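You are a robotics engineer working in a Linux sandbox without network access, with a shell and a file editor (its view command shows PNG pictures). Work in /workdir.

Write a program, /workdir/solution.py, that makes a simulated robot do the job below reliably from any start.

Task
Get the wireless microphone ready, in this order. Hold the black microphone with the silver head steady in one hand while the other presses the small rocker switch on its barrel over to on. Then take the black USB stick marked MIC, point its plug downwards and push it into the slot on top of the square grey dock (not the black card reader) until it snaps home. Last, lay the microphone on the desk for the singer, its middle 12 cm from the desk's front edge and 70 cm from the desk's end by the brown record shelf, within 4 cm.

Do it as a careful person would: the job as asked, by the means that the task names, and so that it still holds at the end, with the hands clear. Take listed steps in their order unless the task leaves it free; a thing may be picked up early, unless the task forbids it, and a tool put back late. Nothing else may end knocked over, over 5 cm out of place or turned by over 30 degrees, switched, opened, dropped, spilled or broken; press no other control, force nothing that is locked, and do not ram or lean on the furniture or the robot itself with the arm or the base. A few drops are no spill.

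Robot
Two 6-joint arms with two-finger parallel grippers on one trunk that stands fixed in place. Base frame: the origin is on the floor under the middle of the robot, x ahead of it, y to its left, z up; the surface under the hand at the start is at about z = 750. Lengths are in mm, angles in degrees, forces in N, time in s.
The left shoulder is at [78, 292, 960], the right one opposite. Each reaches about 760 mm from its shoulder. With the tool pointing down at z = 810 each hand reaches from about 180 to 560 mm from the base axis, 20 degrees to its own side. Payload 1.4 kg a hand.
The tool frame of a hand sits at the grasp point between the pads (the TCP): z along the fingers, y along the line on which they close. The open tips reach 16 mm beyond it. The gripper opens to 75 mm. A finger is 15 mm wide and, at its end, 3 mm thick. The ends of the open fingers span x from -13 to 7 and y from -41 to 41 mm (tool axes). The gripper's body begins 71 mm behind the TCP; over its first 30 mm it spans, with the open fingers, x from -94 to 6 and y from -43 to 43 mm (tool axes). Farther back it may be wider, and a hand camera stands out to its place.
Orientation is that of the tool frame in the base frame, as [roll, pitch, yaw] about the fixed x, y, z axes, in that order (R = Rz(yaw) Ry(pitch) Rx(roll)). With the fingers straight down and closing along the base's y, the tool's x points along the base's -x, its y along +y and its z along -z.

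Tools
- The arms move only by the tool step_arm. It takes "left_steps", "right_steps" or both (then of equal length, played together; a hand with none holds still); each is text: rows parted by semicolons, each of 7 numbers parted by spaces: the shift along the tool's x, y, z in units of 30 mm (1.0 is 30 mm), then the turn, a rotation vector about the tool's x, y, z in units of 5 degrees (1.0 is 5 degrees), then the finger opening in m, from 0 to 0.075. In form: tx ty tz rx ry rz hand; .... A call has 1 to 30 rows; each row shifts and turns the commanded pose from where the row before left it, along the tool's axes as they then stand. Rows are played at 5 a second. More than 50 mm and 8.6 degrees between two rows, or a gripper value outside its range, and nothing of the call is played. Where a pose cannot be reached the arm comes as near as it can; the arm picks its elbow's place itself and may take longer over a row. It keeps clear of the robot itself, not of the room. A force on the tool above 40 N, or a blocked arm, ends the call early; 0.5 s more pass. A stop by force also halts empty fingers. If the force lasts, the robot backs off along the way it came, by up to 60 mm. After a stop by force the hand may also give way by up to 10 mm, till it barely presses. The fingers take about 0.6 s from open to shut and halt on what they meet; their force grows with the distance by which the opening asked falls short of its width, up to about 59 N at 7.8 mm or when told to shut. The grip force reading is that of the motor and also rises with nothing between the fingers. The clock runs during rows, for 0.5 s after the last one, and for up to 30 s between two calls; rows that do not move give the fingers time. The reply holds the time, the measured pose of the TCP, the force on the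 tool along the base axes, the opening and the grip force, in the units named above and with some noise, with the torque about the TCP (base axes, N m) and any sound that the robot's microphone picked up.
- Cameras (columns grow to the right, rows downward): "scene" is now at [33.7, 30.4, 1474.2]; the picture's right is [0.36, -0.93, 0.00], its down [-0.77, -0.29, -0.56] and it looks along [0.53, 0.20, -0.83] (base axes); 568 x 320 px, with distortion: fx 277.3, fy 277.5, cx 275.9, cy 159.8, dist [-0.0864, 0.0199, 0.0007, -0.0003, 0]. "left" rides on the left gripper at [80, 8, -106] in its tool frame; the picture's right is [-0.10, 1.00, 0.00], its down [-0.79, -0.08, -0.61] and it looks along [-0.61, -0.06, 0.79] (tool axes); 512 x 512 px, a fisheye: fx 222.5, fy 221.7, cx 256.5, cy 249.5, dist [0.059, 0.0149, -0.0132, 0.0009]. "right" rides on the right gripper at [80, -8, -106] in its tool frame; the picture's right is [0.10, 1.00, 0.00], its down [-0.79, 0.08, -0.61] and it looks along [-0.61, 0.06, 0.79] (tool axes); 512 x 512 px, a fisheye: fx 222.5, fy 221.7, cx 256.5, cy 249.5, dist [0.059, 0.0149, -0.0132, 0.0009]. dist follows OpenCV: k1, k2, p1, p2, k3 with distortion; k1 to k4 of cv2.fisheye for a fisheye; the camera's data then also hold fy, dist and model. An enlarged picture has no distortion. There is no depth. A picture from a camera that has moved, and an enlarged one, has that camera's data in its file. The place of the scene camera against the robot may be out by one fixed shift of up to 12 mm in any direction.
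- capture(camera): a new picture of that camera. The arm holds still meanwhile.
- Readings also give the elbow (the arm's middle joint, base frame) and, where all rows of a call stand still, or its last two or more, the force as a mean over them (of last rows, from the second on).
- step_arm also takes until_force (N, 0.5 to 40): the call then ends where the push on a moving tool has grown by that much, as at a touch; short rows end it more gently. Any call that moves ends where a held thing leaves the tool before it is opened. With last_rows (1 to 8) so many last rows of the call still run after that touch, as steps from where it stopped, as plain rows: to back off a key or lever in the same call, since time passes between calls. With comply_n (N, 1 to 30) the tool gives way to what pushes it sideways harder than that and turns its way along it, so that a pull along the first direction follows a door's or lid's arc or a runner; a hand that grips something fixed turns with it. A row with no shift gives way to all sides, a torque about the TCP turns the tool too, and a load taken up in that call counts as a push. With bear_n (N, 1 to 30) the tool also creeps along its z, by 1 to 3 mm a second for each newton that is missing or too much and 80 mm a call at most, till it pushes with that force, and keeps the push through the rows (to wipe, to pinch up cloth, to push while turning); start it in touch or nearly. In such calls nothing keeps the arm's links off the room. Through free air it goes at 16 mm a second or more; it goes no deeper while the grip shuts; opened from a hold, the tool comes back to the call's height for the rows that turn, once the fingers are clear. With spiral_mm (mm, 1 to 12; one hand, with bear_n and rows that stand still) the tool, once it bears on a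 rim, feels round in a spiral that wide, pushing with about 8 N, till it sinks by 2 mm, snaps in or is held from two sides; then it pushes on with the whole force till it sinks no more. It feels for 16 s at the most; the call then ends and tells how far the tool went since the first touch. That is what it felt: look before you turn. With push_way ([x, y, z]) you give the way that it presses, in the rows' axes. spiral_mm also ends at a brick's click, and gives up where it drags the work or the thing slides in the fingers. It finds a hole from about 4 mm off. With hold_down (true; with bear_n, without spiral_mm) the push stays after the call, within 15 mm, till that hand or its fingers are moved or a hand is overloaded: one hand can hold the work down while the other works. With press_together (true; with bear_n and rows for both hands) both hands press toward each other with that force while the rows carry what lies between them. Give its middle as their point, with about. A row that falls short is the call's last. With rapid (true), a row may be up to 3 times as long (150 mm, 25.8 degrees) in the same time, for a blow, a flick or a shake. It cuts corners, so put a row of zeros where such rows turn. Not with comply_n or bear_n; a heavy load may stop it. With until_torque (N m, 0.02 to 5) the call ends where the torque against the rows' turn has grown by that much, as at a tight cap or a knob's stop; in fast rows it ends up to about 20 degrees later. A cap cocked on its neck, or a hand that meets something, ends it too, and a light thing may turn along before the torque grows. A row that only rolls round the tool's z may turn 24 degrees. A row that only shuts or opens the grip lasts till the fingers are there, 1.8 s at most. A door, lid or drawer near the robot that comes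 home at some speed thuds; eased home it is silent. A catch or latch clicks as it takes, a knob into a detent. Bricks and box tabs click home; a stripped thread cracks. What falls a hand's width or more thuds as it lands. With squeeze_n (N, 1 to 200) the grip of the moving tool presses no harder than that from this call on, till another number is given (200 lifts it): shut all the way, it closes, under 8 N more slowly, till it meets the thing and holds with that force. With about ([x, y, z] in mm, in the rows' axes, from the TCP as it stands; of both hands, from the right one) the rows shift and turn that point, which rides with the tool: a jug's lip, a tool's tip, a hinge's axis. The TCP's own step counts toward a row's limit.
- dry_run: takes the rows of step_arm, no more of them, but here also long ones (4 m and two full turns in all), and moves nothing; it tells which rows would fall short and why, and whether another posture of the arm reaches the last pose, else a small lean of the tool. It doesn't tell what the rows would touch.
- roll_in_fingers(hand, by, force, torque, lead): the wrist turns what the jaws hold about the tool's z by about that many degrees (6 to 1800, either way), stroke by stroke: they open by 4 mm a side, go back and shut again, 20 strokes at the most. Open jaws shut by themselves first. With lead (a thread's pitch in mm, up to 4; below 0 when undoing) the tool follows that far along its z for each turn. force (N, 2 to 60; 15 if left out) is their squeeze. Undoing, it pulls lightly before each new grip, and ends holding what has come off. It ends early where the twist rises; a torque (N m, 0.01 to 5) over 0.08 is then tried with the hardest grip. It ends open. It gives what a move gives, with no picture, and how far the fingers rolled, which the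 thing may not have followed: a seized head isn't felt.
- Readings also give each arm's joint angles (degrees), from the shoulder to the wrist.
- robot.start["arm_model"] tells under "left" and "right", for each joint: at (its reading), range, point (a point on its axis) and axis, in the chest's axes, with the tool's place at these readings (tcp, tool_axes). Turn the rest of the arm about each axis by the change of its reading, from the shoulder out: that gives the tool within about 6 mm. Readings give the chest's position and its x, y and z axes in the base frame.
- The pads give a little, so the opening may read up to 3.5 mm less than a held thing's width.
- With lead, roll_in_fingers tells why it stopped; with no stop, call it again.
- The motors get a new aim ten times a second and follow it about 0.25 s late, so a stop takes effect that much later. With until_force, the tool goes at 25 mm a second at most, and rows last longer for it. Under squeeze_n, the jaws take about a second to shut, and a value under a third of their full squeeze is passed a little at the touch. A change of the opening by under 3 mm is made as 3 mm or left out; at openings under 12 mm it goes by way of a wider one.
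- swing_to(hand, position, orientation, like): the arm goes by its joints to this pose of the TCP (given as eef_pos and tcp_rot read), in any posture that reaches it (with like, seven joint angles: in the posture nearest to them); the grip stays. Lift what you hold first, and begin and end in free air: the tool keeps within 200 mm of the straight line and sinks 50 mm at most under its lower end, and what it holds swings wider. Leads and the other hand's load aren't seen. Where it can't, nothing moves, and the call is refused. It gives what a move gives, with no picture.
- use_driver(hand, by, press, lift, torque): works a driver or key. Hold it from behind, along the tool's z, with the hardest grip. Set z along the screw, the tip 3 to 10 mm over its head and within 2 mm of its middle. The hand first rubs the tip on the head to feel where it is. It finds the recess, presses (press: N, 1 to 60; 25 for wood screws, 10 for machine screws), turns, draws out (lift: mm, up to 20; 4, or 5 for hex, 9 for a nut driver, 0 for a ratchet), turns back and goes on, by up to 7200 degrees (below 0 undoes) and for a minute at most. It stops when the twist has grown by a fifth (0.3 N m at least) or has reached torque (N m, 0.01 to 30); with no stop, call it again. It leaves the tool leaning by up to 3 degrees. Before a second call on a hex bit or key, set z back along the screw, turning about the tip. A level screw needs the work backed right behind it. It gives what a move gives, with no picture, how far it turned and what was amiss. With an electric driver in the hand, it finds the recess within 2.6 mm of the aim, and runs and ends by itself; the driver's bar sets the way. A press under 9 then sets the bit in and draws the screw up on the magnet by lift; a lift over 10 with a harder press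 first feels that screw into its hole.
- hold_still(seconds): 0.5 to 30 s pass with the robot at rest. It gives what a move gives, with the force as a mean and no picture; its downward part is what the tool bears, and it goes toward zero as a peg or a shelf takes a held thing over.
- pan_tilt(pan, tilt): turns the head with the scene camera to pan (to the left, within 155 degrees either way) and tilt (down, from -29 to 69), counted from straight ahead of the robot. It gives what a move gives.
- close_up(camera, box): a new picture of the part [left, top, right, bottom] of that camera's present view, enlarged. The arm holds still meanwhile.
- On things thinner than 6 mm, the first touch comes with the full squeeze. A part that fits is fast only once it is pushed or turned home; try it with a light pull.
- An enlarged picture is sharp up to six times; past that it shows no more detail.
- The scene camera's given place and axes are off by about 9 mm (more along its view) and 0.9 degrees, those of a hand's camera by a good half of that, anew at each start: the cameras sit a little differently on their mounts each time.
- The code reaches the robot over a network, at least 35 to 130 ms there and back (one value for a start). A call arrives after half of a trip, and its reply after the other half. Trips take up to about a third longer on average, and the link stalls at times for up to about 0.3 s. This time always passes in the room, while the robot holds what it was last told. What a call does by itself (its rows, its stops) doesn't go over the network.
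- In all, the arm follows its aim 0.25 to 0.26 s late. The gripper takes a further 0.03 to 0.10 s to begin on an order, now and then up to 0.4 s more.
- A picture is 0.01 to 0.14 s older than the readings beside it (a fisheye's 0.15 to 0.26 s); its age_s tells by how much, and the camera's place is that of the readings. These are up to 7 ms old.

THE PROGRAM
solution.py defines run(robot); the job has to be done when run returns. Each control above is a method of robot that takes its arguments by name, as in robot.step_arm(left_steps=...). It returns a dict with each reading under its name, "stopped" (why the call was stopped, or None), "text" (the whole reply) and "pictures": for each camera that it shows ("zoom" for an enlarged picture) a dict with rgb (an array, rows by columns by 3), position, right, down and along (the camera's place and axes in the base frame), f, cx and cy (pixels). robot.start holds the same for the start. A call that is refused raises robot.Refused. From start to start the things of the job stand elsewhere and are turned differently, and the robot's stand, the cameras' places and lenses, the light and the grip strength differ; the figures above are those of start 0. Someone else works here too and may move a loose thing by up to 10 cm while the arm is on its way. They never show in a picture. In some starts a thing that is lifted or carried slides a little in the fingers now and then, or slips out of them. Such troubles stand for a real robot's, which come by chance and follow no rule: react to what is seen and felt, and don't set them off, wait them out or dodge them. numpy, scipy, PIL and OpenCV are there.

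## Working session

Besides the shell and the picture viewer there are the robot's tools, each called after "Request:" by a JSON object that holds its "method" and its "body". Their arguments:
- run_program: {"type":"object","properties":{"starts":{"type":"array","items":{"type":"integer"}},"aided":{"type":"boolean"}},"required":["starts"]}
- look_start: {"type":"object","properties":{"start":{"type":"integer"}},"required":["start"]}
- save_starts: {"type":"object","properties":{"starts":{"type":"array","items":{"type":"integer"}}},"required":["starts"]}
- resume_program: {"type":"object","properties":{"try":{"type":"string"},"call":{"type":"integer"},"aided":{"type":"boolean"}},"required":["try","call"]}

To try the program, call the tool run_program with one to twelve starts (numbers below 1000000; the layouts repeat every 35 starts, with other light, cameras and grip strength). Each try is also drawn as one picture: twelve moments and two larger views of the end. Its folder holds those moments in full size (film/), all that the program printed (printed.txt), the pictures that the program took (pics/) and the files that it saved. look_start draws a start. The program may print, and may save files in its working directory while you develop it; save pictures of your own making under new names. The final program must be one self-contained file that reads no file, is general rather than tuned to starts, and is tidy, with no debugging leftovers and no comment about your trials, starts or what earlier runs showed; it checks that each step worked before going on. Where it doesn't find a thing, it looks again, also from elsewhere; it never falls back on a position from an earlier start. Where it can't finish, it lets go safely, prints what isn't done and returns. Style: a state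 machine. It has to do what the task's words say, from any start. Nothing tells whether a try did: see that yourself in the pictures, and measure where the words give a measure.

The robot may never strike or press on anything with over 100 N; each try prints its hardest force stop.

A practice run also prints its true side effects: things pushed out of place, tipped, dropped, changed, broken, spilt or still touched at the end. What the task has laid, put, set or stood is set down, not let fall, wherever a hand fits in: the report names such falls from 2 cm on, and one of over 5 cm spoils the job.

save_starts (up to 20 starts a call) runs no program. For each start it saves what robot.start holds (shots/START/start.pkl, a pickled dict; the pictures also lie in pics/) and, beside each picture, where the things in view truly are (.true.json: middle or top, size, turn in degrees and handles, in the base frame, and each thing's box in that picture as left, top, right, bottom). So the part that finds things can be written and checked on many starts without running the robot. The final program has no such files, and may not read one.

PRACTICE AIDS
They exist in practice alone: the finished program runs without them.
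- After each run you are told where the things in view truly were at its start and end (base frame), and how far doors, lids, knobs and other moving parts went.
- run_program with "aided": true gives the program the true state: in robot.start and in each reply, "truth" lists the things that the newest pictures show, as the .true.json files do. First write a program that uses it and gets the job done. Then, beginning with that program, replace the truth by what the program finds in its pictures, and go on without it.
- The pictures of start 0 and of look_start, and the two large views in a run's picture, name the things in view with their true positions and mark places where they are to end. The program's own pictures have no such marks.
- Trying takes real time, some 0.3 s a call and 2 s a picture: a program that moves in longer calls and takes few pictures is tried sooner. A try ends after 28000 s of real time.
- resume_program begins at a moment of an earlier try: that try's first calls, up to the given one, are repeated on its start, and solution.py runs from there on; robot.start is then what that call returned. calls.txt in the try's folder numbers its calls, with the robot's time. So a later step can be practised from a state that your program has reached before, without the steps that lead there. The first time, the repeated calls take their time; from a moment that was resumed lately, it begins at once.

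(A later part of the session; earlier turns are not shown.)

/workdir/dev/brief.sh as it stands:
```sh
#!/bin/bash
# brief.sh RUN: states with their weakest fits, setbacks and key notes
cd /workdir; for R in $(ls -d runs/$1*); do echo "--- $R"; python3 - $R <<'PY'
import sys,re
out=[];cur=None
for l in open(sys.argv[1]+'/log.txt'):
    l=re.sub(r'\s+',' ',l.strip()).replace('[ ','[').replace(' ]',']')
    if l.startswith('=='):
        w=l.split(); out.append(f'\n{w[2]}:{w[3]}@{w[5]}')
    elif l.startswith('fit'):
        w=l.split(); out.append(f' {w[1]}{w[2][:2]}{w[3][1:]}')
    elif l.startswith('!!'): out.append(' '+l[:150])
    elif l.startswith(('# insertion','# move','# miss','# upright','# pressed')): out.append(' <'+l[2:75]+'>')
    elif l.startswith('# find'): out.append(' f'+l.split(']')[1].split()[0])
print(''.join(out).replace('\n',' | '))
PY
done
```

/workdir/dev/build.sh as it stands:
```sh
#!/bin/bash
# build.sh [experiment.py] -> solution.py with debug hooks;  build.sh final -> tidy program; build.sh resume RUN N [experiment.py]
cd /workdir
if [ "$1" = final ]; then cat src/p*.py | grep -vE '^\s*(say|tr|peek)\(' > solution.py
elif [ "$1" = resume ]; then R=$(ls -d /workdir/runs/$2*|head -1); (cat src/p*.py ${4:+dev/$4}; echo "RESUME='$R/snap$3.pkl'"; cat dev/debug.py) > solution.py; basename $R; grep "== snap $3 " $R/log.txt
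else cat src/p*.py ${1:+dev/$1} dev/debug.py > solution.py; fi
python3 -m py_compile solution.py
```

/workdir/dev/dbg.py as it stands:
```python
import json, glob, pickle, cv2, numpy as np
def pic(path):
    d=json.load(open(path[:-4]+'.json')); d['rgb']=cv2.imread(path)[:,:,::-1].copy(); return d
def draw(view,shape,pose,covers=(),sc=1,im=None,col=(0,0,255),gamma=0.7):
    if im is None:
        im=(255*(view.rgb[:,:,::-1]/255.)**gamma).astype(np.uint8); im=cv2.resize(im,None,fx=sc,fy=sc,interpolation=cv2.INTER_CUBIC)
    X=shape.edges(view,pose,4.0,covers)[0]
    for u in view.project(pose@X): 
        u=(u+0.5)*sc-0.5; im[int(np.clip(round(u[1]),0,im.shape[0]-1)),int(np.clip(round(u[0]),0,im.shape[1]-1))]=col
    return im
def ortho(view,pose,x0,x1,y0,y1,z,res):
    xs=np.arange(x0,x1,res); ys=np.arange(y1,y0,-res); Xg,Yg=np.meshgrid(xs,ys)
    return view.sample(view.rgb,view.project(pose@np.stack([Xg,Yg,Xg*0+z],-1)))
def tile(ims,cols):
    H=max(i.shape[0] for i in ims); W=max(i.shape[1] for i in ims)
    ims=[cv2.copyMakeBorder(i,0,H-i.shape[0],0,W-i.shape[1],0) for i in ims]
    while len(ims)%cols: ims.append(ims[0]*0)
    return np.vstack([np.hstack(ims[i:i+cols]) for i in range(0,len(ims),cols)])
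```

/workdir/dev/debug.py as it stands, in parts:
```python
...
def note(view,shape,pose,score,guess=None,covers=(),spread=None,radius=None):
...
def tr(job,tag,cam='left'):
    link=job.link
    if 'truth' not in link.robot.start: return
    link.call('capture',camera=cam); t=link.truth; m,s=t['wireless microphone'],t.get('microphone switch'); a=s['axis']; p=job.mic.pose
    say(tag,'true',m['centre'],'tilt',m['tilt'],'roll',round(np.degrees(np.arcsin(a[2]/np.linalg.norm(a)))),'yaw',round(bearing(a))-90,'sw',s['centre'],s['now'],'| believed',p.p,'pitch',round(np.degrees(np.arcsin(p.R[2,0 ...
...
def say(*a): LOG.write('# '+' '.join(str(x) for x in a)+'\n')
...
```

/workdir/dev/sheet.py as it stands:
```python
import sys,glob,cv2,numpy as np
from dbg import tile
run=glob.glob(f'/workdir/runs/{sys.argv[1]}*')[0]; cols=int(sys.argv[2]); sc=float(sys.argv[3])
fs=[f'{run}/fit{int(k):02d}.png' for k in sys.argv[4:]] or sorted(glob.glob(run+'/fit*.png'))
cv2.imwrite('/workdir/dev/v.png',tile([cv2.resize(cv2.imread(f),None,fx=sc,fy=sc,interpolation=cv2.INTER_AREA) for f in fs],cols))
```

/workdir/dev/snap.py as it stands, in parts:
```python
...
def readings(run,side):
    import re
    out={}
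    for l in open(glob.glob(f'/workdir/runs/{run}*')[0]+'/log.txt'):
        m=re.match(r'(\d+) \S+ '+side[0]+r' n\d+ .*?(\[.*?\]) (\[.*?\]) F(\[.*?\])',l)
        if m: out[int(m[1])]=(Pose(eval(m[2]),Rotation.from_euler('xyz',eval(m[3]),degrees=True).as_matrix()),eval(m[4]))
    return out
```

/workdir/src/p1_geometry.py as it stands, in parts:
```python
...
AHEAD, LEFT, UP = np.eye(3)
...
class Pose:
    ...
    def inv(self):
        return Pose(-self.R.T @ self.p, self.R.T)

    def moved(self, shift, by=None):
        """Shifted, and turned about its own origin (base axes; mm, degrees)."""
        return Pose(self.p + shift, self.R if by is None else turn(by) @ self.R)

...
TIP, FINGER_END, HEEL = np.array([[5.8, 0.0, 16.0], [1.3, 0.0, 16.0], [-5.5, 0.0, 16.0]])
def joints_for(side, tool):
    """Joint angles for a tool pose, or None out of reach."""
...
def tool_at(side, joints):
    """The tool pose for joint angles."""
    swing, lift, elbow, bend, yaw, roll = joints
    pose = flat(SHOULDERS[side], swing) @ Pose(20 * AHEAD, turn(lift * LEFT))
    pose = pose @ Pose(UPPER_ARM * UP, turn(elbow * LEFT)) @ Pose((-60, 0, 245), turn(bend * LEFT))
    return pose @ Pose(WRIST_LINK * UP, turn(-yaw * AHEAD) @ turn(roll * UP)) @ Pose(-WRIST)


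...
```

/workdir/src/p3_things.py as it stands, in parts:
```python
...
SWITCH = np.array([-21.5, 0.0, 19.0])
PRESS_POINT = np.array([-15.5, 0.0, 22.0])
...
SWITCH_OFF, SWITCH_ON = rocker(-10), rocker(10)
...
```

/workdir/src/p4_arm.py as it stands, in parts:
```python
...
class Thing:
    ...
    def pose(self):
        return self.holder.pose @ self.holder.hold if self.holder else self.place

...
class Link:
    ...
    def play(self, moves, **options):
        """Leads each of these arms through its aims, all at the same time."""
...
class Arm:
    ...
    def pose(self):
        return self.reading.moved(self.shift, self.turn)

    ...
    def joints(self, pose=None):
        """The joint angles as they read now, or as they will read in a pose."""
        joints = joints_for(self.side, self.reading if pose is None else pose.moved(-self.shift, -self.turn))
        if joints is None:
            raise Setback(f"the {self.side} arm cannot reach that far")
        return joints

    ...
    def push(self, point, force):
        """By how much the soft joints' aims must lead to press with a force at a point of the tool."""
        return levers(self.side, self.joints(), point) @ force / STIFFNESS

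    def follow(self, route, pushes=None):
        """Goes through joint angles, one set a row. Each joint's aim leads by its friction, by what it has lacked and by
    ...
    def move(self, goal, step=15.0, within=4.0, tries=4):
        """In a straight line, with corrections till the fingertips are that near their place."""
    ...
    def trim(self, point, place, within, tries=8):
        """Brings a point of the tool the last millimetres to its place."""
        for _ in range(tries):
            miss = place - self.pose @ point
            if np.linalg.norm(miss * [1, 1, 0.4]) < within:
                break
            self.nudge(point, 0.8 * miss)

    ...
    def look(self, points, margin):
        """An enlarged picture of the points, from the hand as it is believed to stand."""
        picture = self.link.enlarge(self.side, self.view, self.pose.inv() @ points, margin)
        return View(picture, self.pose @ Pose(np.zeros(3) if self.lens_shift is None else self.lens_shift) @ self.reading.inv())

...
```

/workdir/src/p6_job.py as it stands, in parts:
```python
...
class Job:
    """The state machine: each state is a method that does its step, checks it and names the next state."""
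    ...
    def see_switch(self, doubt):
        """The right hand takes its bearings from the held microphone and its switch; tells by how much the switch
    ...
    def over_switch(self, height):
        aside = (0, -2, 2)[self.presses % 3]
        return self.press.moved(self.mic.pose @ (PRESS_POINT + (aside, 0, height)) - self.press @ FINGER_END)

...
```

Request:
{"method": "run_program", "body": {"starts": [5,13,10,1], "aided": true}}

```text
start 5: the program ran to its end; ended at 107 s after 48 calls; force stops 0; side effects: none; picture: runs/044_start5/film.png
truly, at the start (base frame, mm): wireless microphone middle [522.0, 101.0, 772.0], turned -135.0 degrees; microphone switch middle [516.0, 124.0, 787.0], turned to -10.0 degrees (shut -10.0, open 10.0); usb dock middle [586.0, -74.0, 766.0], turned 178.0 degrees; pitch wheel middle [382.0, -403.0, 790.0], turned to -0.0 degrees (shut -40.0, open 40.0); modulation wheel middle [361.0, -425.0, 790.0], turned to -0.0 degrees (shut 0.0, open 80.0); octave down button middle [425.0, -445.0, 807.0], slid to -0.0 (shut 0.0, open 2.0); volume slider middle [338.0, -447.0, 813.0], slid to 22.0 (shut 0.0, open 44.0); octave up button middle [405.0, -466.0, 807.0], slid to -0.0 (shut 0.0, open 2.0); usb stick middle [545.0, -240.0, 754.0], turned -65.0 degrees; midi keyboard power switch middle [382.0, -489.0, 808.0], turned to 10.0 degrees (shut -10.0, open 10.0); first octave c key middle [322.0, -477.0, 799.0], turned to -0.0 degrees (shut 0.0, open 3.0); usb stick middle [561.0, -351.0, 754.0], turned -73.0 degrees; usb stick middle [582.0, -306.0, 754.0], turned -35.0 degrees; usb stick middle [585.0, -259.0, 754.0], turned -56.0 degrees; first octave c sharp key middle [338.0, -508.0, 804.0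], turned to -0.0 degrees (shut 0.0, open 3.0); first octave d key middle [305.0, -497.0, 799.0], turned to -0.0 degrees (shut 0.0, open 3.0)
truly, at the end (base frame, mm): wireless microphone middle [522.0, 101.0, 772.0], turned -135.0 degrees; microphone switch middle [516.0, 124.0, 787.0], turned to -10.0 degrees (shut -10.0, open 10.0); usb dock middle [586.0, -74.0, 766.0], turned 178.0 degrees; desk front top [138.0, -350.0, 750.0], turned -135.0 degrees; first octave f key middle [272.0, -528.0, 799.0], turned to -0.0 degrees (shut 0.0, open 3.0); first octave g key middle [255.0, -547.0, 799.0], turned to -0.0 degrees (shut 0.0, open 3.0); first octave e key middle [286.0, -515.0, 799.0], turned to -0.0 degrees (shut 0.0, open 3.0); first octave a key middle [237.0, -566.0, 799.0], turned to -0.0 degrees (shut 0.0, open 3.0); first octave f sharp key middle [289.0, -559.0, 804.0], turned to -0.0 degrees (shut 0.0, open 3.0); first octave g sharp key middle [270.0, -579.0, 804.0], turned to -0.0 degrees (shut 0.0, open 3.0); first octave d key middle [305.0, -497.0, 799.0], turned to -0.0 degrees (shut 0.0, open 3.0); first octave d sharp key middle [318.0, -529.0, 804.0], turned to -0.0 degrees (shut 0.0, open 3.0); first octave b key middle [219.0, -584.0, 799.0], turned to -0.0 degrees (shut 0.0, open 3.0); first octave a sharp key middle [251.0, -599.0, 804.0], turned to -0.0 degrees (shut 0.0, open 3.0); volume slider middle [338.0, -447.0, 813.0], slid to 22.0 (shut 0.0, open 44.0); first octave c key middle [322.0, -477.0, 799.0], turned to -0.0 degrees (shut 0.0, open 3.0)
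truly, parts that move: microphone switch turns from -10 (shut) to 10 (open) degrees: -10 at the start, -10 to -10 on the way, -10 at the end; pitch wheel turns from -40 (shut) to 40 (open) degrees: -0 at the start, -0 to -0 on the way, -0 at the end; modulation wheel turns from 0 (shut) to 80 (open) degrees: -0 at the start, -0 to -0 on the way, -0 at the end; octave down button slides from 0 (shut) to 2 (open) mm: -0 at the start, -0 to -0 on the way, -0 at the end; volume slider slides from 0 (shut) to 44 (open) mm: 22 at the start, 22 to 22 on the way, 22 at the end; octave up button slides from 0 (shut) to 2 (open) mm: -0 at the start, -0 to -0 on the way, -0 at the end; midi keyboard power switch turns from -10 (shut) to 10 (open) degrees: 10 at the start, 10 to 10 on the way, 10 at the end; first octave c key turns from 0 (shut) to 3 (open) degrees: -0 at the start, -0 to -0 on the way, -0 at the end
take_mic: the left hand does not see the microphone where it should be
take_mic: the left hand does not see the microphone where it should be
take_mic: the left hand does not see the microphone where it should be
NOT done: switch the microphone on
NOT done: plug the MIC stick into the dock
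NOT done: lay the microphone at the singer's place

start 13: the program ran to its end; ended at 521 s after 300 calls; force stops 0; side effects: none; picture: runs/044_start13/film.png
truly, at the start (base frame, mm): wireless microphone middle [522.0, 31.0, 772.0], turned -135.0 degrees; usb dock middle [593.0, -174.0, 766.0], turned 63.0 degrees; microphone receiver middle [410.0, -85.0, 754.0], turned -135.0 degrees; pitch wheel middle [382.0, -474.0, 790.0], turned to -0.0 degrees (shut -40.0, open 40.0); usb stick middle [545.0, -310.0, 754.0], turned -65.0 degrees; modulation wheel middle [361.0, -495.0, 790.0], turned to -0.0 degrees (shut 0.0, open 80.0); volume slider middle [338.0, -518.0, 813.0], slid to 22.0 (shut 0.0, open 44.0); reader cord middle [578.0, -136.0, 754.0]; octave down button middle [425.0, -515.0, 807.0], slid to -0.0 (shut 0.0, open 2.0); usb stick middle [585.0, -330.0, 754.0], turned -57.0 degrees; first octave c key middle [323.0, -548.0, 799.0], turned to -0.0 degrees (shut 0.0, open 3.0); octave up button middle [405.0, -537.0, 807.0], slid to -0.0 (shut 0.0, open 2.0)
truly, at the end (base frame, mm): wireless microphone middle [529.0, 25.0, 772.0], turned -6.0 degrees; microphone switch middle [519.0, 46.0, 787.0], turned to 10.0 degrees (shut -10.0, open 10.0); usb dock middle [599.0, -168.0, 766.0], turned 66.0 degrees; desk front top [138.0, -421.0, 750.0], turned -135.0 degrees; volume slider middle [338.0, -518.0, 813.0], slid to 22.0 (shut 0.0, open 44.0); first octave d key middle [305.0, -568.0, 799.0], turned to -0.0 degrees (shut 0.0, open 3.0); first octave e key middle [286.0, -586.0, 799.0], turned to -0.0 degrees (shut 0.0, open 3.0); first octave c key middle [323.0, -548.0, 799.0], turned to -0.0 degrees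 (shut 0.0, open 3.0); first octave f key middle [272.0, -599.0, 799.0], turned to -0.0 degrees (shut 0.0, open 3.0); first octave g key middle [255.0, -618.0, 799.0], turned to -0.0 degrees (shut 0.0, open 3.0); first octave d sharp key middle [318.0, -600.0, 804.0], turned to -0.0 degrees (shut 0.0, open 3.0); first octave c sharp key middle [338.0, -579.0, 804.0], turned to -0.0 degrees (shut 0.0, open 3.0); first octave f sharp key middle [289.0, -630.0, 804.0], turned to -0.0 degrees (shut 0.0, open 3.0); first octave a key middle [237.0, -637.0, 799.0], turned to -0.0 degrees (shut 0.0, open 3.0); modulation wheel middle [361.0, -495.0, 790.0], turned to -0.0 degrees (shut 0.0, open 80.0); first octave g sharp key middle [270.0, -650.0, 804.0], turned to -0.0 degrees (shut 0.0, open 3.0)
truly, parts that move: pitch wheel turns from -40 (shut) to 40 (open) degrees: -0 at the start, -0 to -0 on the way, -0 at the end; modulation wheel turns from 0 (shut) to 80 (open) degrees: -0 at the start, -0 to -0 on the way, -0 at the end; volume slider slides from 0 (shut) to 44 (open) mm: 22 at the start, 22 to 22 on the way, 22 at the end; octave down button slides from 0 (shut) to 2 (open) mm: -0 at the start, -0 to -0 on the way, -0 at the end; first octave c key turns from 0 (shut) to 3 (open) degrees: -0 at the start, -0 to -0 on the way, -0 at the end; octave up button slides from 0 (shut) to 2 (open) mm: -0 at the start, -0 to -0 on the way, -0 at the end; first octave d key turns from 0 (shut) to 3 (open) degrees: -0 at the start, -0 to -0 on the way, -0 at the end; first octave e key turns from 0 (shut) to 3 (open) degrees: -0 at the start, -0 to -0 on the way, -0 at the end
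press_switch: the right hand does not see the microphone where it should be
enter_slot: the right hand does not see the MIC stick where it should be
take_mic: the left hand does not see the microphone where it should be
done: switch the microphone on
done: plug the MIC stick into the dock
NOT done: lay the microphone at the singer's place

start 10: the program ran to its end; ended at 549 s after 359 calls; force stops 0; side effects: none; picture: runs/044_start10/film.png
truly, at the start (base frame, mm): wireless microphone middle [522.0, 101.0, 772.0], turned -135.0 degrees; microphone switch middle [516.0, 124.0, 787.0], turned to -10.0 degrees (shut -10.0, open 10.0); usb dock middle [549.0, -119.0, 764.0], turned -49.0 degrees; pitch wheel middle [382.0, -403.0, 790.0], turned to -0.0 degrees (shut -40.0, open 40.0); modulation wheel middle [361.0, -425.0, 790.0], turned to -0.0 degrees (shut 0.0, open 80.0); octave down button middle [425.0, -445.0, 807.0], slid to -0.0 (shut 0.0, open 2.0); volume slider middle [338.0, -447.0, 813.0], slid to 22.0 (shut 0.0, open 44.0); octave up button middle [405.0, -466.0, 807.0], slid to -0.0 (shut 0.0, open 2.0); usb stick middle [545.0, -240.0, 754.0], turned -65.0 degrees; midi keyboard power switch middle [382.0, -489.0, 808.0], turned to 10.0 degrees (shut -10.0, open 10.0); usb stick middle [561.0, -351.0, 754.0], turned -73.0 degrees; first octave c key middle [322.0, -477.0, 799.0], turned to -0.0 degrees (shut 0.0, open 3.0); usb stick middle [582.0, -306.0, 754.0], turned -35.0 degrees; usb stick middle [585.0, -259.0, 754.0], turned -57.0 degrees; first octave c sharp key middle [338.0, -508.0, 804.0], turned to -0.0 degrees (shut 0.0, open 3.0); first octave d key middle [305.0, -497.0, 799.0], turned to -0.0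 degrees (shut 0.0, open 3.0)
truly, at the end (base frame, mm): wireless microphone middle [529.0, 93.0, 772.0], turned -132.0 degrees; microphone switch middle [522.0, 116.0, 787.0], turned to -10.0 degrees (shut -10.0, open 10.0); usb dock middle [549.0, -119.0, 764.0], turned -49.0 degrees; first octave g key middle [255.0, -547.0, 799.0], turned to -0.0 degrees (shut 0.0, open 3.0); first octave f key middle [272.0, -528.0, 799.0], turned to -0.0 degrees (shut 0.0, open 3.0); first octave a key middle [237.0, -566.0, 799.0], turned to -0.0 degrees (shut 0.0, open 3.0); first octave f sharp key middle [289.0, -559.0, 804.0], turned to -0.0 degrees (shut 0.0, open 3.0); first octave g sharp key middle [270.0, -579.0, 804.0], turned to -0.0 degrees (shut 0.0, open 3.0); first octave e key middle [286.0, -515.0, 799.0], turned to -0.0 degrees (shut 0.0, open 3.0); first octave b key middle [219.0, -584.0, 799.0], turned to -0.0 degrees (shut 0.0, open 3.0); first octave a sharp key middle [251.0, -599.0, 804.0], turned to -0.0 degrees (shut 0.0, open 3.0); first octave d sharp key middle [318.0, -529.0, 804.0], turned to -0.0 degrees (shut 0.0, open 3.0); first octave d key middle [305.0, -497.0, 799.0], turned to -0.0 degrees (shut 0.0, open 3.0); second octave c key middle [206.0, -598.0, 799.0], turned to -0.0 degrees (shut 0.0, open 3.0); first octave c sharp key middle [338.0, -508.0, 804.0], turned to -0.0 degrees (shut 0.0, open 3.0); second octave c sharp key middle [222.0, -629.0, 804.0], turned to -0.0 degrees (shut 0.0, open 3.0)
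truly, parts that move: microphone switch turns from -10 (shut) to 10 (open) degrees: -10 at the start, -10 to -7.9 on the way, -10 at the end; pitch wheel turns from -40 (shut) to 40 (open) degrees: -0 at the start, -0 to -0 on the way, -0 at the end; modulation wheel turns from 0 (shut) to 80 (open) degrees: -0 at the start, -0 to -0 on the way, -0 at the end; octave down button slides from 0 (shut) to 2 (open) mm: -0 at the start, -0 to -0 on the way, -0 at the end; volume slider slides from 0 (shut) to 44 (open) mm: 22 at the start, 22 to 22 on the way, 22 at the end; octave up button slides from 0 (shut) to 2 (open) mm: -0 at the start, -0 to -0 on the way, -0 at the end; midi keyboard power switch turns from -10 (shut) to 10 (open) degrees: 10 at the start, 10 to 10 on the way, 10 at the end; first octave c key turns from 0 (shut) to 3 (open) degrees: -0 at the start, -0 to -0 on the way, -0 at the end
press_switch: the switch has not gone over
press_switch: the switch has not gone over
press_switch: the switch has not gone over
NOT done: switch the microphone on
NOT done: plug the MIC stick into the dock
NOT done: lay the microphone at the singer's place

start 1: the program ran to its end; ended at 688 s after 448 calls; force stops 0; side effects: none; picture: runs/044_start1/film.png
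truly, at the start (base frame, mm): wireless microphone middle [593.0, 101.0, 772.0], turned -135.0 degrees; microphone switch middle [587.0, 124.0, 787.0], turned to -10.0 degrees (shut -10.0, open 10.0); usb dock middle [623.0, -89.0, 764.0], turned 133.0 degrees; desk front top [209.0, -350.0, 750.0], turned -135.0 degrees; pitch wheel middle [453.0, -403.0, 790.0], turned to -0.0 degrees (shut -40.0, open 40.0); modulation wheel middle [432.0, -425.0, 790.0], turned to -0.0 degrees (shut 0.0, open 80.0); volume slider middle [409.0, -447.0, 813.0], slid to 22.0 (shut 0.0, open 44.0); octave down button middle [496.0, -445.0, 807.0], slid to -0.0 (shut 0.0, open 2.0); first octave c key middle [393.0, -477.0, 799.0], turned to -0.0 degrees (shut 0.0, open 3.0); octave up button middle [475.0, -466.0, 807.0], slid to -0.0 (shut 0.0, open 2.0); midi keyboard power switch middle [453.0, -489.0, 808.0], turned to 10.0 degrees (shut -10.0, open 10.0); first octave d key middle [376.0, -497.0, 799.0], turned to -0.0 degrees (shut 0.0, open 3.0); first octave c sharp key middle [408.0, -508.0, 804.0], turned to -0.0 degrees (shut 0.0, open 3.0); first octave e key middle [357.0, -515.0, 799.0], turned to -0.0 degrees (shut 0.0, open 3.0); first octave d sharp key middle [388.0, -529.0, 804.0], turned to -0.0 degrees (shut 0.0, open 3.0); first octave f key middle [342.0, -528.0, 799.0], turned to -0.0 degrees (shut 0.0, open 3.0)
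truly, at the end (base frame, mm): wireless microphone middle [639.0, 107.0, 772.0], turned -157.0 degrees; microphone switch middle [646.0, 134.0, 776.0], turned to 10.0 degrees (shut -10.0, open 10.0); usb dock middle [611.0, -82.0, 764.0], turned 134.0 degrees; desk front top [209.0, -350.0, 750.0], turned -135.0 degrees; first octave a key middle [308.0, -566.0, 799.0], turned to -0.0 degrees (shut 0.0, open 3.0); first octave b key middle [289.0, -584.0, 799.0], turned to -0.0 degrees (shut 0.0, open 3.0); first octave g key middle [326.0, -547.0, 799.0], turned to -0.0 degrees (shut 0.0, open 3.0); second octave c key middle [277.0, -598.0, 799.0], turned to -0.0 degrees (shut 0.0, open 3.0); first octave f key middle [342.0, -528.0, 799.0], turned to -0.0 degrees (shut 0.0, open 3.0); second octave d key middle [260.0, -618.0, 799.0], turned to -0.0 degrees (shut 0.0, open 3.0); first octave a sharp key middle [321.0, -599.0, 804.0], turned to -0.0 degrees (shut 0.0, open 3.0); first octave e key middle [357.0, -515.0, 799.0], turned to -0.0 degrees (shut 0.0, open 3.0); first octave g sharp key middle [340.0, -579.0, 804.0], turned to -0.0 degrees (shut 0.0, open 3.0); first octave f sharp key middle [359.0, -559.0, 804.0], turned to -0.0 degrees (shut 0.0, open 3.0); second octave c sharp key middle [292.0, -629.0, 804.0], turned to -0.0 degrees (shut 0.0, open 3.0); second octave e key middle [241.0, -636.0, 799.0], turned to -0.0 degrees (shut 0.0, open 3.0)
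truly, parts that move: microphone switch turns from -10 (shut) to 10 (open) degrees: -10 at the start, -10 to 10 on the way, 10 at the end; pitch wheel turns from -40 (shut) to 40 (open) degrees: -0 at the start, -0 to -0 on the way, -0 at the end; modulation wheel turns from 0 (shut) to 80 (open) degrees: -0 at the start, -0 to -0 on the way, -0 at the end; volume slider slides from 0 (shut) to 44 (open) mm: 22 at the start, 22 to 22 on the way, 22 at the end; octave down button slides from 0 (shut) to 2 (open) mm: -0 at the start, -0 to -0 on the way, -0 at the end; first octave c key turns from 0 (shut) to 3 (open) degrees: -0 at the start, -0 to -0 on the way, -0 at the end; octave up button slides from 0 (shut) to 2 (open) mm: -0 at the start, -0 to -0 on the way, -0 at the end; midi keyboard power switch turns from -10 (shut) to 10 (open) degrees: 10 at the start, 10 to 10 on the way, 10 at the end
press_switch: a move fell short: stopped in row 2 (left hand): the arm was blocked; the commanded pose is now the measured one
press_switch: the switch has not gone over
take_mic: a move fell short: stopped in row 6 (left hand): the held thing left the tool; the commanded pose is now the measured one
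done: switch the microphone on
done: plug the MIC stick into the dock
NOT done: lay the microphone at the singer's place
```

```bash
cd /workdir; ls runs | tail -4; dev/brief.sh 044
```

```text
044_start1
044_start10
044_start13
044_start5
--- runs/044_start1
 | 0:clear_hands@0 | 1:survey@7 f0.71 f0.96 f0.9 | 2:gauge_cameras@13 0ot.00 1ot.96 | 3:take_mic@25 2mi.94 3mi.71 | 4:offer_mic@40 4mi.67 5mi.77 6of.82 7on.72 | 5:press_switch@49 8mi.83 9of.87 10on.65 11mi.81 12of.81 13on.62 !! press_switch: a move fell short: stopped in row 2 (left hand): the arm was blocked; the commanded pose is now the measured one | 6:recover@66 | 7:survey@87 f0.76 f0.96 f0.9 | 8:gauge_cameras@93 | 9:take_mic@93 14mi.92 15mi.64 16mi.70 | 10:offer_mic@116 17mi.87 18mi.84 19of.80 20on.63 | 11:press_switch@125 21mi.82 22of.84 23on.66 24mi.82 25of.80 26on.75 <pressed 3.8 true [411.0, -52.0, 793.0] tilt 83 roll -5 yaw -74 sw [406.0,> 27mi.82 28of.84 29on.68 | 12:press_switch@146 30mi.84 31of.80 32on.66 33mi.80 34of.79 35on.73 <pressed 3.8 true [410.0, -55.0, 796.0] tilt 83 roll -5 yaw -74 sw [405.0,> 36mi.87 37of.86 38on.68 | 13:press_switch@167 39mi.79 40of.79 41on.67 42mi.82 43of.79 44on.68 <pressed 3.8 true [411.0, -56.0, 796.0] tilt 84 roll -6 yaw -74 sw [406.0,> 45mi.84 46of.87 47on.69 !! press_switch: the switch has not gone over | 14:recover@187 | 15:survey@205 f0.78 f0.96 f0.9 | 16:gauge_cameras@211 | 17:take_mic@211 48mi.97 49mi.67 | 18:offer_mic@232 50mi.89 51mi.87 52of.86 53on.68 | 19:press_switch@242 54mi.88 55of.83 56on.64 57mi.85 58of.82 59on.72 <pressed 3.8 true [482.0, 5.0, 791.0] tilt 90 roll -12 yaw -72 sw [478.0, > 60mi.79 61of.87 62on.74 | 20:press_switch@265 63mi.86 64of.86 65on.76 66mi.85 67of.62 68on.49 <pressed 3.8 true [481.0, 3.0, 785.0] tilt 97 roll -12 yaw -71 sw [478.0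, > 69mi.74 70of.76 71on.60 | 21:press_switch@286 72mi.83 73of.59 74on.44 75mi.72 76of.69 77on.51 <pressed 2.2 true [483.0, 3.0, 785.0] tilt 97 roll -11 yaw -71 sw [480.0, > 78mi.77 79of.42 80on.61 | 22:return_mic@308 | 23:survey@326 f0.82 f0.96 f0.9 | 24:take_stick@332 <insertion 13.75 0 55 room 8.631410386245703> 81st.92 82st.89 | 25:aim_stick@346 83st.95 84do.75 85ot.83 86st.92 | 26:enter_slot@357 87st.87 88ot.88 89ot.87 90ot.86 91ot.87 | 27:straighten@372 92ot.69 <upright [-0.8 0.3 -9.4]> | 28:push_home@378 | 29:withdraw_plug@383 93ot.81 | 30:enter_slot@387 94st.81 95ot.88 96ot.87 97ot.87 98ot.87 | 31:straighten@401 99ot.68 <upright [0.3 -0. -9.9]> | 32:push_home@407 | 33:leave_stick@410 | 34:survey@415 f0.79 | 35:check_place@419 <miss [-181.5 -185.5 -0.]> | 36:take_mic@419 100mi.97 101mi.71 !! take_mic: a move fell short: stopped in row 6 (left hand): the held thing left the tool; the commanded pose is now the measured one | 37:recover@441 | 38:give_up@448
--- runs/044_start10
 | 0:clear_hands@0 | 1:survey@2 f0.59 f0.0 f0.6 f0.95 f0.51 f0.59 f0.91 | 2:gauge_cameras@12 0ot.98 1ot.00 | 3:take_mic@20 2mi.79 3mi.56 4mi.72 | 4:offer_mic@35 5mi.96 6mi.90 7of.82 8on.70 | 5:press_switch@43 9mi.89 10of.82 11on.68 12mi.89 13of.82 14on.76 <pressed 3.8 true [437.0, -15.0, 815.0] tilt 81 roll -9 yaw -85 sw [437.0,> 15mi.91 16of.85 17on.69 | 6:press_switch@65 18mi.91 19of.82 20on.70 21mi.89 22of.82 23on.66 <pressed 3.8 true [438.0, -15.0, 799.0] tilt 99 roll -8 yaw -82 sw [439.0,> 24mi.57 25of.74 26on.63 | 7:press_switch@88 27mi.56 28mi.80 29of.85 30on.68 31mi.82 32of.65 33on.45 <pressed 3.8 true [435.0, -14.0, 793.0] tilt 103 roll -9 yaw -82 sw [436.0> 34mi.86 35of.77 36on.52 !! press_switch: the switch has not gone over | 8:recover@111 | 9:survey@124 f0.59 f0.44 f0.6 f0.95 f0.5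 f0.58 f0.91 | 10:gauge_cameras@134 | 11:take_mic@134 37mi.95 38mi.60 39mi.74 | 12:offer_mic@149 40mi.95 41mi.87 42of.89 43on.70 | 13:press_switch@159 44mi.87 45of.86 46on.83 47mi.85 48of.93 49on.67 <pressed 3.8 true [458.0, 20.0, 814.0] tilt 88 roll -9 yaw -37 sw [441.0, > 50mi.87 51of.96 52on.73 | 14:press_switch@180 53mi.85 54of.83 55on.67 56mi.85 57of.83 58on.65 <pressed 3.8 true [453.0, 22.0, 793.0] tilt 103 roll -9 yaw -35 sw [441.0,> 59mi.86 60of.87 61on.63 | 15:press_switch@203 62mi.79 63of.83 64on.57 65mi.86 66of.69 67on.63 <pressed 3.8 true [453.0, 16.0, 799.0] tilt 103 roll -10 yaw -36 sw [441.0> 68mi.85 69of.79 70on.59 !! press_switch: the switch has not gone over | 16:recover@228 | 17:survey@244 f0.6 f0.95 f0.49 f0.58 f0.91 | 18:gauge_cameras@252 | 19:take_mic@252 71mi.94 72mi.54 73mi.74 | 20:offer_mic@270 74mi.97 75mi.91 76of.89 77on.70 | 21:press_switch@278 78mi.91 79of.87 80on.78 81mi.90 82of.82 83on.79 <pressed 3.8 true [441.0, 5.0, 807.0] tilt 89 roll -12 yaw -76 sw [439.0, > 84mi.90 85of.87 86on.66 | 22:press_switch@299 87mi.90 88of.79 89on.64 90mi.91 91of.74 92on.66 <pressed 3.8 true [441.0, 3.0, 797.0] tilt 102 roll -10 yaw -74 sw [440.0,> 93mi.74 94of.85 95on.72 | 23:press_switch@321 96mi.76 97of.66 98on.48 99mi.68 100of.66 101on.52 <pressed 3.8 true [439.0, 4.0, 794.0] tilt 104 roll -11 yaw -73 sw [439.0,> 102mi.80 103of.67 104on.45 !! press_switch: the switch has not gone over | 24:recover@346 | 25:give_up@359
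--- runs/044_start13
 | 0:clear_hands@0 | 1:survey@2 f0.82 f0.88 f0.94 | 2:gauge_cameras@8 0ot.84 1ot.67 | 3:take_mic@16 2mi.64 3mi.63 4mi.71 | 4:offer_mic@30 5mi.91 6mi.86 7of.89 8on.62 | 5:press_switch@38 9mi.91 10of.87 11on.67 12mi.88 13of.89 14on.68 <pressed 3.8 true [446.0, -45.0, 793.0] tilt 102 roll -13 yaw -73 sw [446.> 15mi.23 !! press_switch: the right hand does not see the microphone where it should be | 6:recover@59 | 7:survey@72 f0.9 f0.89 f0.94 | 8:gauge_cameras@78 | 9:take_mic@78 16mi.94 17mi.63 18mi.74 | 10:offer_mic@95 19mi.94 20mi.91 21of.89 22on.74 | 11:press_switch@104 23mi.86 24of.92 25on.73 26mi.86 27of.83 28on.70 <pressed 3.0 true [462.0, -50.0, 785.0] tilt 97 roll 7 yaw -60 sw [450.0, > 29mi.63 30of.76 31on.89 | 12:return_mic@126 | 13:survey@139 f0.89 f0.9 f0.94 | 14:take_stick@145 <insertion 13.75 90 55 room -190.0> <move stick 9.616847739428312 right (array([-34.1, 23.6, 0.]), array([0. ,> 32st.96 33st.95 | 15:survey@169 f0.88 f0.9 f0.94 | 16:take_stick@175 <insertion 13.75 90 55 room 12.074928030826086> 34st.90 35st.91 | 17:hand_over@186 36st.97 37ot.98 38ot.76 39ot.99 40ot.69 41ot.00 42ot.70 | 18:aim_stick@208 43st.71 44do.67 45ot.75 46st.96 | 19:enter_slot@218 47st.07 48st.25 !! enter_slot: the right hand does not see the MIC stick where it should be | 20:recover@221 | 21:survey@223 f0.88 | 22:aim_stick@227 49st.93 50do.64 51ot.72 52st.98 | 23:enter_slot@237 53st.17 54st.50 55ot.85 56ot.73 57ot.75 58ot.74 59ot.74 60ot.74 | 24:withdraw_plug@258 61ot.78 | 25:enter_slot@261 62st.32 63st.48 64ot.83 65ot.83 66ot.83 67ot.82 | 26:straighten@276 68ot.59 69ot.59 <upright [0.1 -0.9 -9.9]> | 27:push_home@282 | 28:leave_stick@286 | 29:survey@290 f0.88 | 30:check_place@294 <miss [-154.3 -164.3 -0.]> | 31:take_mic@294 70mi.51 !! take_mic: the left hand does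 not see the microphone where it should be | 32:recover@297 | 33:give_up@300
--- runs/044_start5
 | 0:clear_hands@0 | 1:survey@2 f0.6 f0.5 f0.0 f0.81 f0.94 | 2:gauge_cameras@10 0ot.87 1ot.00 | 3:take_mic@18 2mi.45 !! take_mic: the left hand does not see the microphone where it should be | 4:recover@21 | 5:survey@24 f0.6 f0.81 f0.94 | 6:gauge_cameras@30 | 7:take_mic@30 3mi.46 !! take_mic: the left hand does not see the microphone where it should be | 8:recover@33 | 9:survey@36 f0.61 f0.82 f0.94 | 10:gauge_cameras@42 | 11:take_mic@42 4mi.46 !! take_mic: the left hand does not see the microphone where it should be | 12:recover@45 | 13:give_up@48
```

```bash
cd /workdir && awk '/== snap 4 /,/== snap 8 /' runs/044_start10/log.txt | cut -c1-200 | grep -v '^   fit.* o[nf]'; cd dev; python3 sheet.py 044_start10 4 0.7 6 12 13 16 22 24 25 32
```

```text
== snap 4 offer_mic call 35 t 75.2
   T microphone [446, -11, 810] yaw -118.0 tilt 78
36 79.1 l n12  [436.9, 61.6, 795.4] [-176.5, 59.3, 100.8] F[0.3, 0.4, -3.1] o31.1/58.8 
37 80.3 l n3  [436.0, 62.5, 794.7] [-175.9, 59.2, 101.5] F[2.7, 0.2, -3.0] o31.1/59.9 
38 85.7 r n24  [436.6, 0.4, 901.8] [-179.7, 19.3, -171.9] F[-3.5, -3.1, -0.8] o0.0/45.7 
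   fit 5 mic 0.96 [ 22.9 -16.6 -27.9] [-1.9  0.5  3.3]
   fit 6 mic 0.90 [-8.1  3.1 11.3] [ 0.  -0.  -0.1]
== snap 5 press_switch call 43 t 89.6
44 94.4 r n12  [460.7, -0.5, 847.2] [-177.9, 18.8, -168.1] F[-4.1, -2.9, 1.0] o0.0/45.3 
   fit 9 mic 0.89 [2.6 3.  5.5] [-0.5 -0.1 -0.4]
48 98.2 r n4  [458.7, 0.3, 836.9] [-177.7, 19.0, -168.7] F[0.6, -0.5, 0.5] o0.0/45.4 
   fit 12 mic 0.89 [-1.2  0.2  1.5] [-0.2 -0.   0.1]
52 101.3 r n2  [458.4, 0.2, 836.8] [-177.7, 18.9, -168.7] F[0.1, -1.7, -0.5] o0.0/45.1 
53 102.3 r n2  [456.8, 1.3, 836.5] [-177.7, 18.8, -168.7] F[-1.8, -1.7, 0.2] o0.0/45.3 
# tip [-0.4  0.3  5. ]
54 104.1 r n6  [457.4, 1.9, 832.6] [-177.9, 19.7, -168.4] F[2.6, 0.3, -0.5] o0.0/44.5 
55 105.1 l n2  [433.8, 63.2, 793.9] [-175.3, 59.1, 101.8] F[0.3, -0.6, -3.2] o31.1/59.3 
56 106.2 l n2  [433.5, 62.5, 794.1] [-175.1, 59.1, 101.9] F[-0.4, -0.5, -5.6] o31.1/58.7 
57 107.2 l n2  [433.3, 62.8, 794.9] [-174.6, 59.0, 102.4] F[0.2, -0.6, -8.0] o31.1/59.0 
   T microphone [438, -14, 813] yaw -127.0 tilt 80
58 108.2 l n2  [432.3, 61.6, 800.4] [-174.1, 59.6, 102.4] F[-3.9, 0.6, -4.5] o31.1/59.0 
59 109.2 l n2  [432.0, 60.8, 804.1] [-173.8, 60.0, 102.5] F[-2.4, -0.3, -6.2] o31.1/58.8 
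# pressed 3.8 true [437.0, -15.0, 815.0] tilt 81 roll -9 yaw -85 sw [437.0, 10.0, 829.0] -10.0 | believed [437.4 -19.1 822.4] pitch 13 roll -17 yaw -84 sw [440.1   6.5 835.2]
61 110.3 l n2  [432.7, 61.9, 802.0] [-175.0, 59.6, 101.5] F[-0.9, -0.3, 1.3] o31.1/59.0 
62 112.3 r n7  [458.5, 4.6, 861.3] [-177.4, 19.2, -168.6] F[-3.8, -3.7, 0.7] o0.0/45.5 
   fit 15 mic 0.91 [-2.2 -4.8 -4.9] [ 2.7 -0.1 -1.7]
== snap 6 press_switch call 65 t 113.3
66 116.3 r n3  [455.6, 3.6, 854.0] [-179.7, 19.3, -171.0] F[4.2, 3.8, -1.7] o0.0/45.5 
67 117.5 r n3  [457.9, 1.4, 857.7] [179.8, 19.6, -171.2] F[5.3, 3.6, 0.0] o0.0/45.7 
   fit 18 mic 0.91 [ 1.7 -3.4 -0.4] [ 0.4  0.  -0.1]
71 122.0 r n5  [456.7, -4.0, 845.4] [179.4, 19.8, -171.6] F[3.9, 3.6, -0.4] o0.0/45.4 
   fit 21 mic 0.89 [0.4 0.2 1. ] [-0.1 -0.  -0.2]
75 125.5 r n2  [455.2, -4.3, 842.9] [179.4, 19.7, -171.5] F[5.5, 3.2, -1.2] o0.0/45.5 
76 126.5 r n2  [453.8, -3.7, 840.4] [179.4, 19.8, -171.4] F[4.3, 2.8, -0.1] o0.0/45.8 
# tip [-1.8 -0.4  5.5]
77 128.2 r n6  [455.7, -3.9, 834.8] [178.9, 20.4, -172.1] F[1.0, 2.1, 1.8] o0.0/45.5 
78 129.3 l n2  [433.9, 62.5, 800.4] [-175.6, 59.5, 101.1] F[-2.7, 0.6, -1.9] o31.1/59.4 
79 130.3 l n2  [433.2, 62.4, 800.3] [-174.9, 59.4, 101.8] F[-3.5, 1.0, -2.9] o31.1/58.7 
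80 131.2 l n2  [433.7, 62.4, 800.8] [-174.9, 59.5, 101.8] F[1.2, -0.2, -4.5] o31.1/59.3 
   T microphone [439, -15, 805] yaw -165.0 tilt 89
81 132.2 l n2  [433.1, 61.5, 801.8] [-174.3, 59.8, 102.2] F[0.0, -0.8, -7.1] o31.1/59.1 
82 133.2 l n2  [433.3, 60.8, 805.8] [-174.5, 60.2, 101.9] F[1.2, -1.1, -5.7] o31.1/58.8 
# pressed 3.8 true [438.0, -15.0, 799.0] tilt 99 roll -8 yaw -82 sw [439.0, 4.0, 819.0] -10.0 | believed [438.6 -19.1 824.4] pitch 14 roll -16 yaw -84 sw [441.1   6.5 837.1]
   T microphone [441, -14, 794] yaw 136.0 tilt 99
84 134.3 l n2  [434.4, 61.4, 800.3] [-175.5, 59.7, 101.2] F[0.5, 0.7, 1.2] o31.1/59.2 
85 136.3 r n7  [459.7, -0.5, 856.2] [179.5, 19.6, -171.7] F[-4.2, -3.4, -1.1] o0.0/45.5 
   fit 24 mic 0.57 [-7.6 -1.3 -9.9] [ 3.7 -1.4 -7.8]
== snap 7 press_switch call 88 t 137.4
89 140.8 r n5  [458.1, -13.1, 851.4] [175.3, 21.4, 179.4] F[3.7, 2.5, -0.1] o0.0/46.0 
   fit 27 mic 0.56 [-0.6  4.  -2.3] [ 1.  -0.3 -1.7]
   fit 28 mic 0.80 [  4.5   1.9 -11.1] [11.1  2.   3.4]
93 146.4 r n7  [456.3, -28.4, 830.6] [163.7, 20.5, 178.4] F[3.3, 2.8, -1.6] o0.0/45.1 
   fit 31 mic 0.82 [-1.5  9.9 -9.1] [ 0.  -0.1 -0.5]
97 149.6 r n2  [456.1, -21.9, 817.1] [162.4, 22.1, 178.2] F[0.4, -0.7, 1.9] o0.0/45.5 
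98 150.6 r n2  [453.5, -18.9, 815.1] [162.5, 21.8, 178.3] F[-1.6, -1.7, 1.2] o0.0/45.1 
99 151.6 r n2  [453.2, -17.9, 815.5] [162.5, 21.8, 178.3] F[-2.3, -2.6, -0.1] o0.0/44.9 
# tip [1.6 0.8 4.7]
100 153.4 r n6  [455.1, -18.1, 814.5] [163.0, 21.0, 177.8] F[-0.1, -0.2, 1.9] o0.0/45.4 
101 154.4 l n2  [432.8, 61.9, 798.7] [-174.9, 59.5, 101.8] F[-2.3, 0.9, -2.6] o30.7/59.3 
102 155.4 l n2  [432.6, 62.5, 798.4] [-174.6, 59.4, 102.2] F[-3.6, 0.7, -3.8] o30.7/58.7 
103 156.4 l n2  [432.7, 62.5, 798.8] [-174.4, 59.4, 102.4] F[-2.2, -0.2, -5.8] o30.7/58.7 
104 157.4 l n2  [430.9, 61.5, 800.2] [-173.1, 59.7, 103.2] F[-1.8, -1.3, -6.9] o30.7/59.2 
105 158.4 l n2  [430.2, 60.7, 803.9] [-172.9, 60.2, 103.1] F[-2.0, 0.2, -6.8] o31.1/58.8 
# pressed 3.8 true [435.0, -14.0, 793.0] tilt 103 roll -9 yaw -82 sw [436.0, 4.0, 814.0] -10.0 | believed [435.5 -19.2 822.6] pitch 14 roll -19 yaw -84 sw [438.9   6.5 835. ]
107 159.5 l n2  [431.7, 60.1, 801.5] [-174.1, 60.5, 102.1] F[-3.2, 1.8, 2.8] o31.1/59.1 
108 161.5 r n7  [457.0, -15.1, 837.3] [163.5, 20.7, 177.5] F[1.0, 0.0, -3.1] o0.0/45.5 
   fit 34 mic 0.86 [ 1.  -1.8 -0.3] [4.7 0.7 1. ]
!! press_switch: the switch has not gone over
== snap 8 recover call 111 t 162.6
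```

View /workdir/dev/v.png

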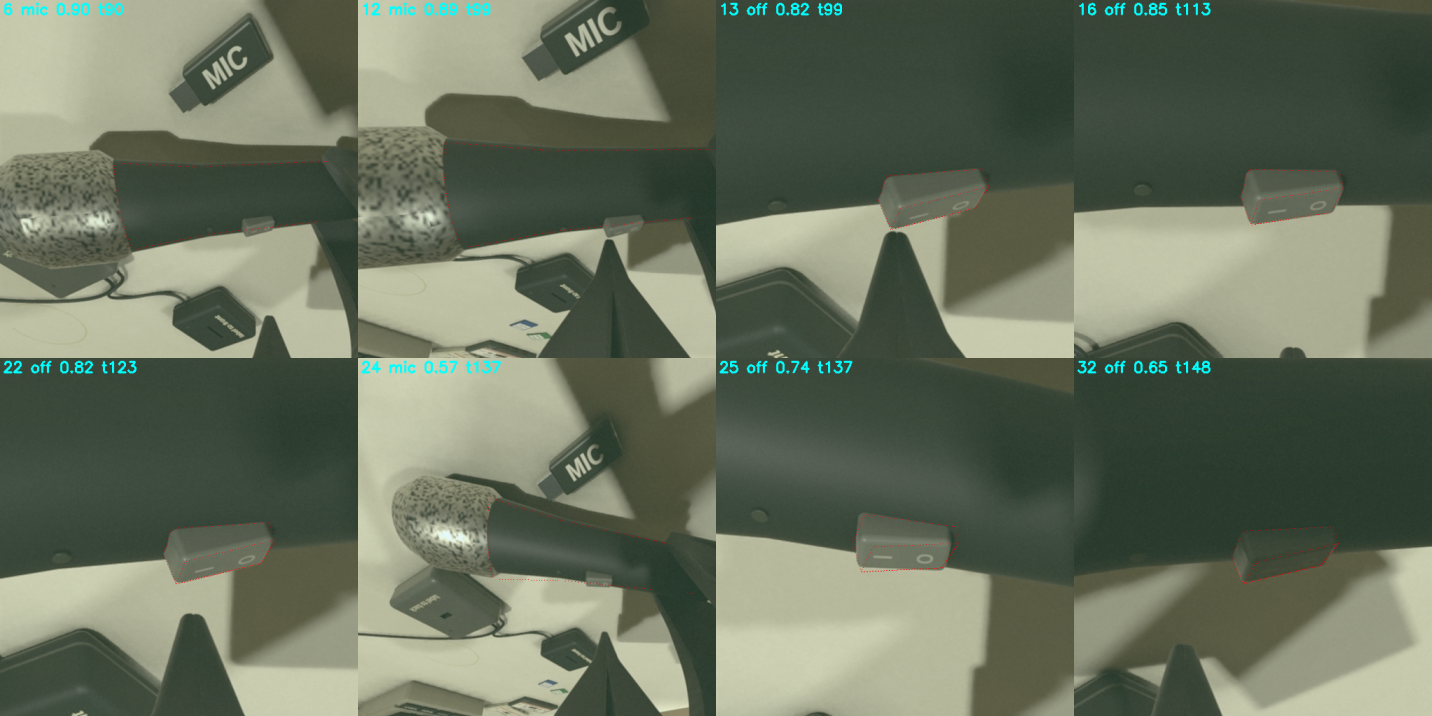

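```bash
cd /workdir/dev && cat > e15.py <<'EOF'
def press_switch(self):
    left, right = self.left, self.right
    for doubt, height in ((20, 25), (10, 9)):
        right.move(self.over_switch(height), step=6, tries=3)
        self.see_switch(doubt)
    right.trim(FINGER_END, self.over_switch(6) @ FINGER_END, 1.2, tries=4)
    say("tip", self.mic.pose.inv() @ (right.pose @ FINGER_END) - PRESS_POINT)
    right.follow([right.joints(self.over_switch(height)) for height in (4, 2, 0, -1)])
    holding, touching, outward = joints_for("left", left.aim), joints_for("right", right.aim), self.mic.pose.R[:, 2]
    def squeeze(*forces):
        self.link.play({right: [tool_at("right", touching + force * right.push(FINGER_END, -outward)) for force in forces],
                        left: [tool_at("left", holding + force * left.push(left.hold @ PRESS_POINT, outward)).moved(3 * force * UP) for force in forces]})
    for force in (0,0.8, 1.5, 2.2, 3.0, 3.8):
        squeeze(force, force)
        for arm in (right,left):
            v=arm.look((self.mic.pose@SWITCH)[None],25); note(v,SWITCH_OFF,self.mic.pose,force)
        tr(self, f"pressed {force}", "right"); say('tip',self.mic.pose.inv() @ (right.pose @ FINGER_END) - PRESS_POINT, 'F', self.link.readings['right_ft_force'])
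        if "click" in self.link.sounds: break
Job.press_switch=press_switch
EOF
./build.sh resume 044_start10 5 e15.py
```

```text
044_start10
== snap 5 press_switch call 43 t 89.6
```

Request:
{"method": "resume_program", "body": {"try": "044_start10", "call": 43, "aided": true}}

```text
start 10: the program ran to its end; ended at 112 s after 34 calls; force stops 0; side effects: microphone is still touched; picture: runs/045_start10/film.png
truly, at the start (base frame, mm): wireless microphone middle [522.0, 101.0, 772.0], turned -135.0 degrees; microphone switch middle [516.0, 124.0, 787.0], turned to -10.0 degrees (shut -10.0, open 10.0); usb dock middle [549.0, -119.0, 764.0], turned -49.0 degrees; pitch wheel middle [382.0, -403.0, 790.0], turned to -0.0 degrees (shut -40.0, open 40.0); modulation wheel middle [361.0, -425.0, 790.0], turned to -0.0 degrees (shut 0.0, open 80.0); octave down button middle [425.0, -445.0, 807.0], slid to -0.0 (shut 0.0, open 2.0); volume slider middle [338.0, -447.0, 813.0], slid to 22.0 (shut 0.0, open 44.0); octave up button middle [405.0, -466.0, 807.0], slid to -0.0 (shut 0.0, open 2.0); usb stick middle [545.0, -240.0, 754.0], turned -65.0 degrees; midi keyboard power switch middle [382.0, -489.0, 808.0], turned to 10.0 degrees (shut -10.0, open 10.0); usb stick middle [561.0, -351.0, 754.0], turned -73.0 degrees; first octave c key middle [322.0, -477.0, 799.0], turned to -0.0 degrees (shut 0.0, open 3.0); usb stick middle [582.0, -306.0, 754.0], turned -35.0 degrees; usb stick middle [585.0, -259.0, 754.0], turned -57.0 degrees; first octave c sharp key middle [338.0, -508.0, 804.0], turned to -0.0 degrees (shut 0.0, open 3.0); first octave d key middle [305.0, -497.0, 799.0], turned to -0.0 degrees (shut 0.0, open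 3.0)
truly, at the end (base frame, mm): wireless microphone middle [438.0, -16.0, 818.0], turned -125.0 degrees; microphone switch middle [438.0, 9.0, 831.0], turned to -10.0 degrees (shut -10.0, open 10.0); usb dock middle [549.0, -119.0, 764.0], turned -49.0 degrees; microphone receiver middle [410.0, -14.0, 754.0], turned -135.0 degrees; reader cord middle [597.0, -61.0, 756.0]; card reader middle [622.0, 14.0, 763.0], turned -135.0 degrees; usb stick middle [545.0, -240.0, 754.0], turned -65.0 degrees; usb stick middle [585.0, -259.0, 754.0], turned -57.0 degrees; memory card middle [776.0, -11.0, 751.0], turned -125.0 degrees; usb stick middle [582.0, -306.0, 754.0], turned -35.0 degrees; memory card middle [816.0, 16.0, 751.0], turned -150.0 degrees; usb stick middle [561.0, -351.0, 754.0], turned -73.0 degrees; pitch wheel middle [382.0, -403.0, 790.0], turned to -0.0 degrees (shut -40.0, open 40.0); top drawer unit drawer middle [751.0, 69.0, 503.0], slid to 0.0 (shut 0.0, open 455.0)
truly, parts that move: microphone switch turns from -10 (shut) to 10 (open) degrees: -10 at the start, -10 to -9.4 on the way, -10 at the end; pitch wheel turns from -40 (shut) to 40 (open) degrees: -0 at the start, -0 to -0 on the way, -0 at the end; modulation wheel turns from 0 (shut) to 80 (open) degrees: -0 at the start, -0 to -0 on the way, -0 at the end; octave down button slides from 0 (shut) to 2 (open) mm: -0 at the start, -0 to -0 on the way, -0 at the end; volume slider slides from 0 (shut) to 44 (open) mm: 22 at the start, 22 to 22 on the way, 22 at the end; octave up button slides from 0 (shut) to 2 (open) mm: -0 at the start, -0 to -0 on the way, -0 at the end; midi keyboard power switch turns from -10 (shut) to 10 (open) degrees: 10 at the start, 10 to 10 on the way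, 10 at the end; first octave c key turns from 0 (shut) to 3 (open) degrees: -0 at the start, -0 to -0 on the way, -0 at the end
NOT done: switch the microphone on
NOT done: plug the MIC stick into the dock
NOT done: lay the microphone at the singer's place
```

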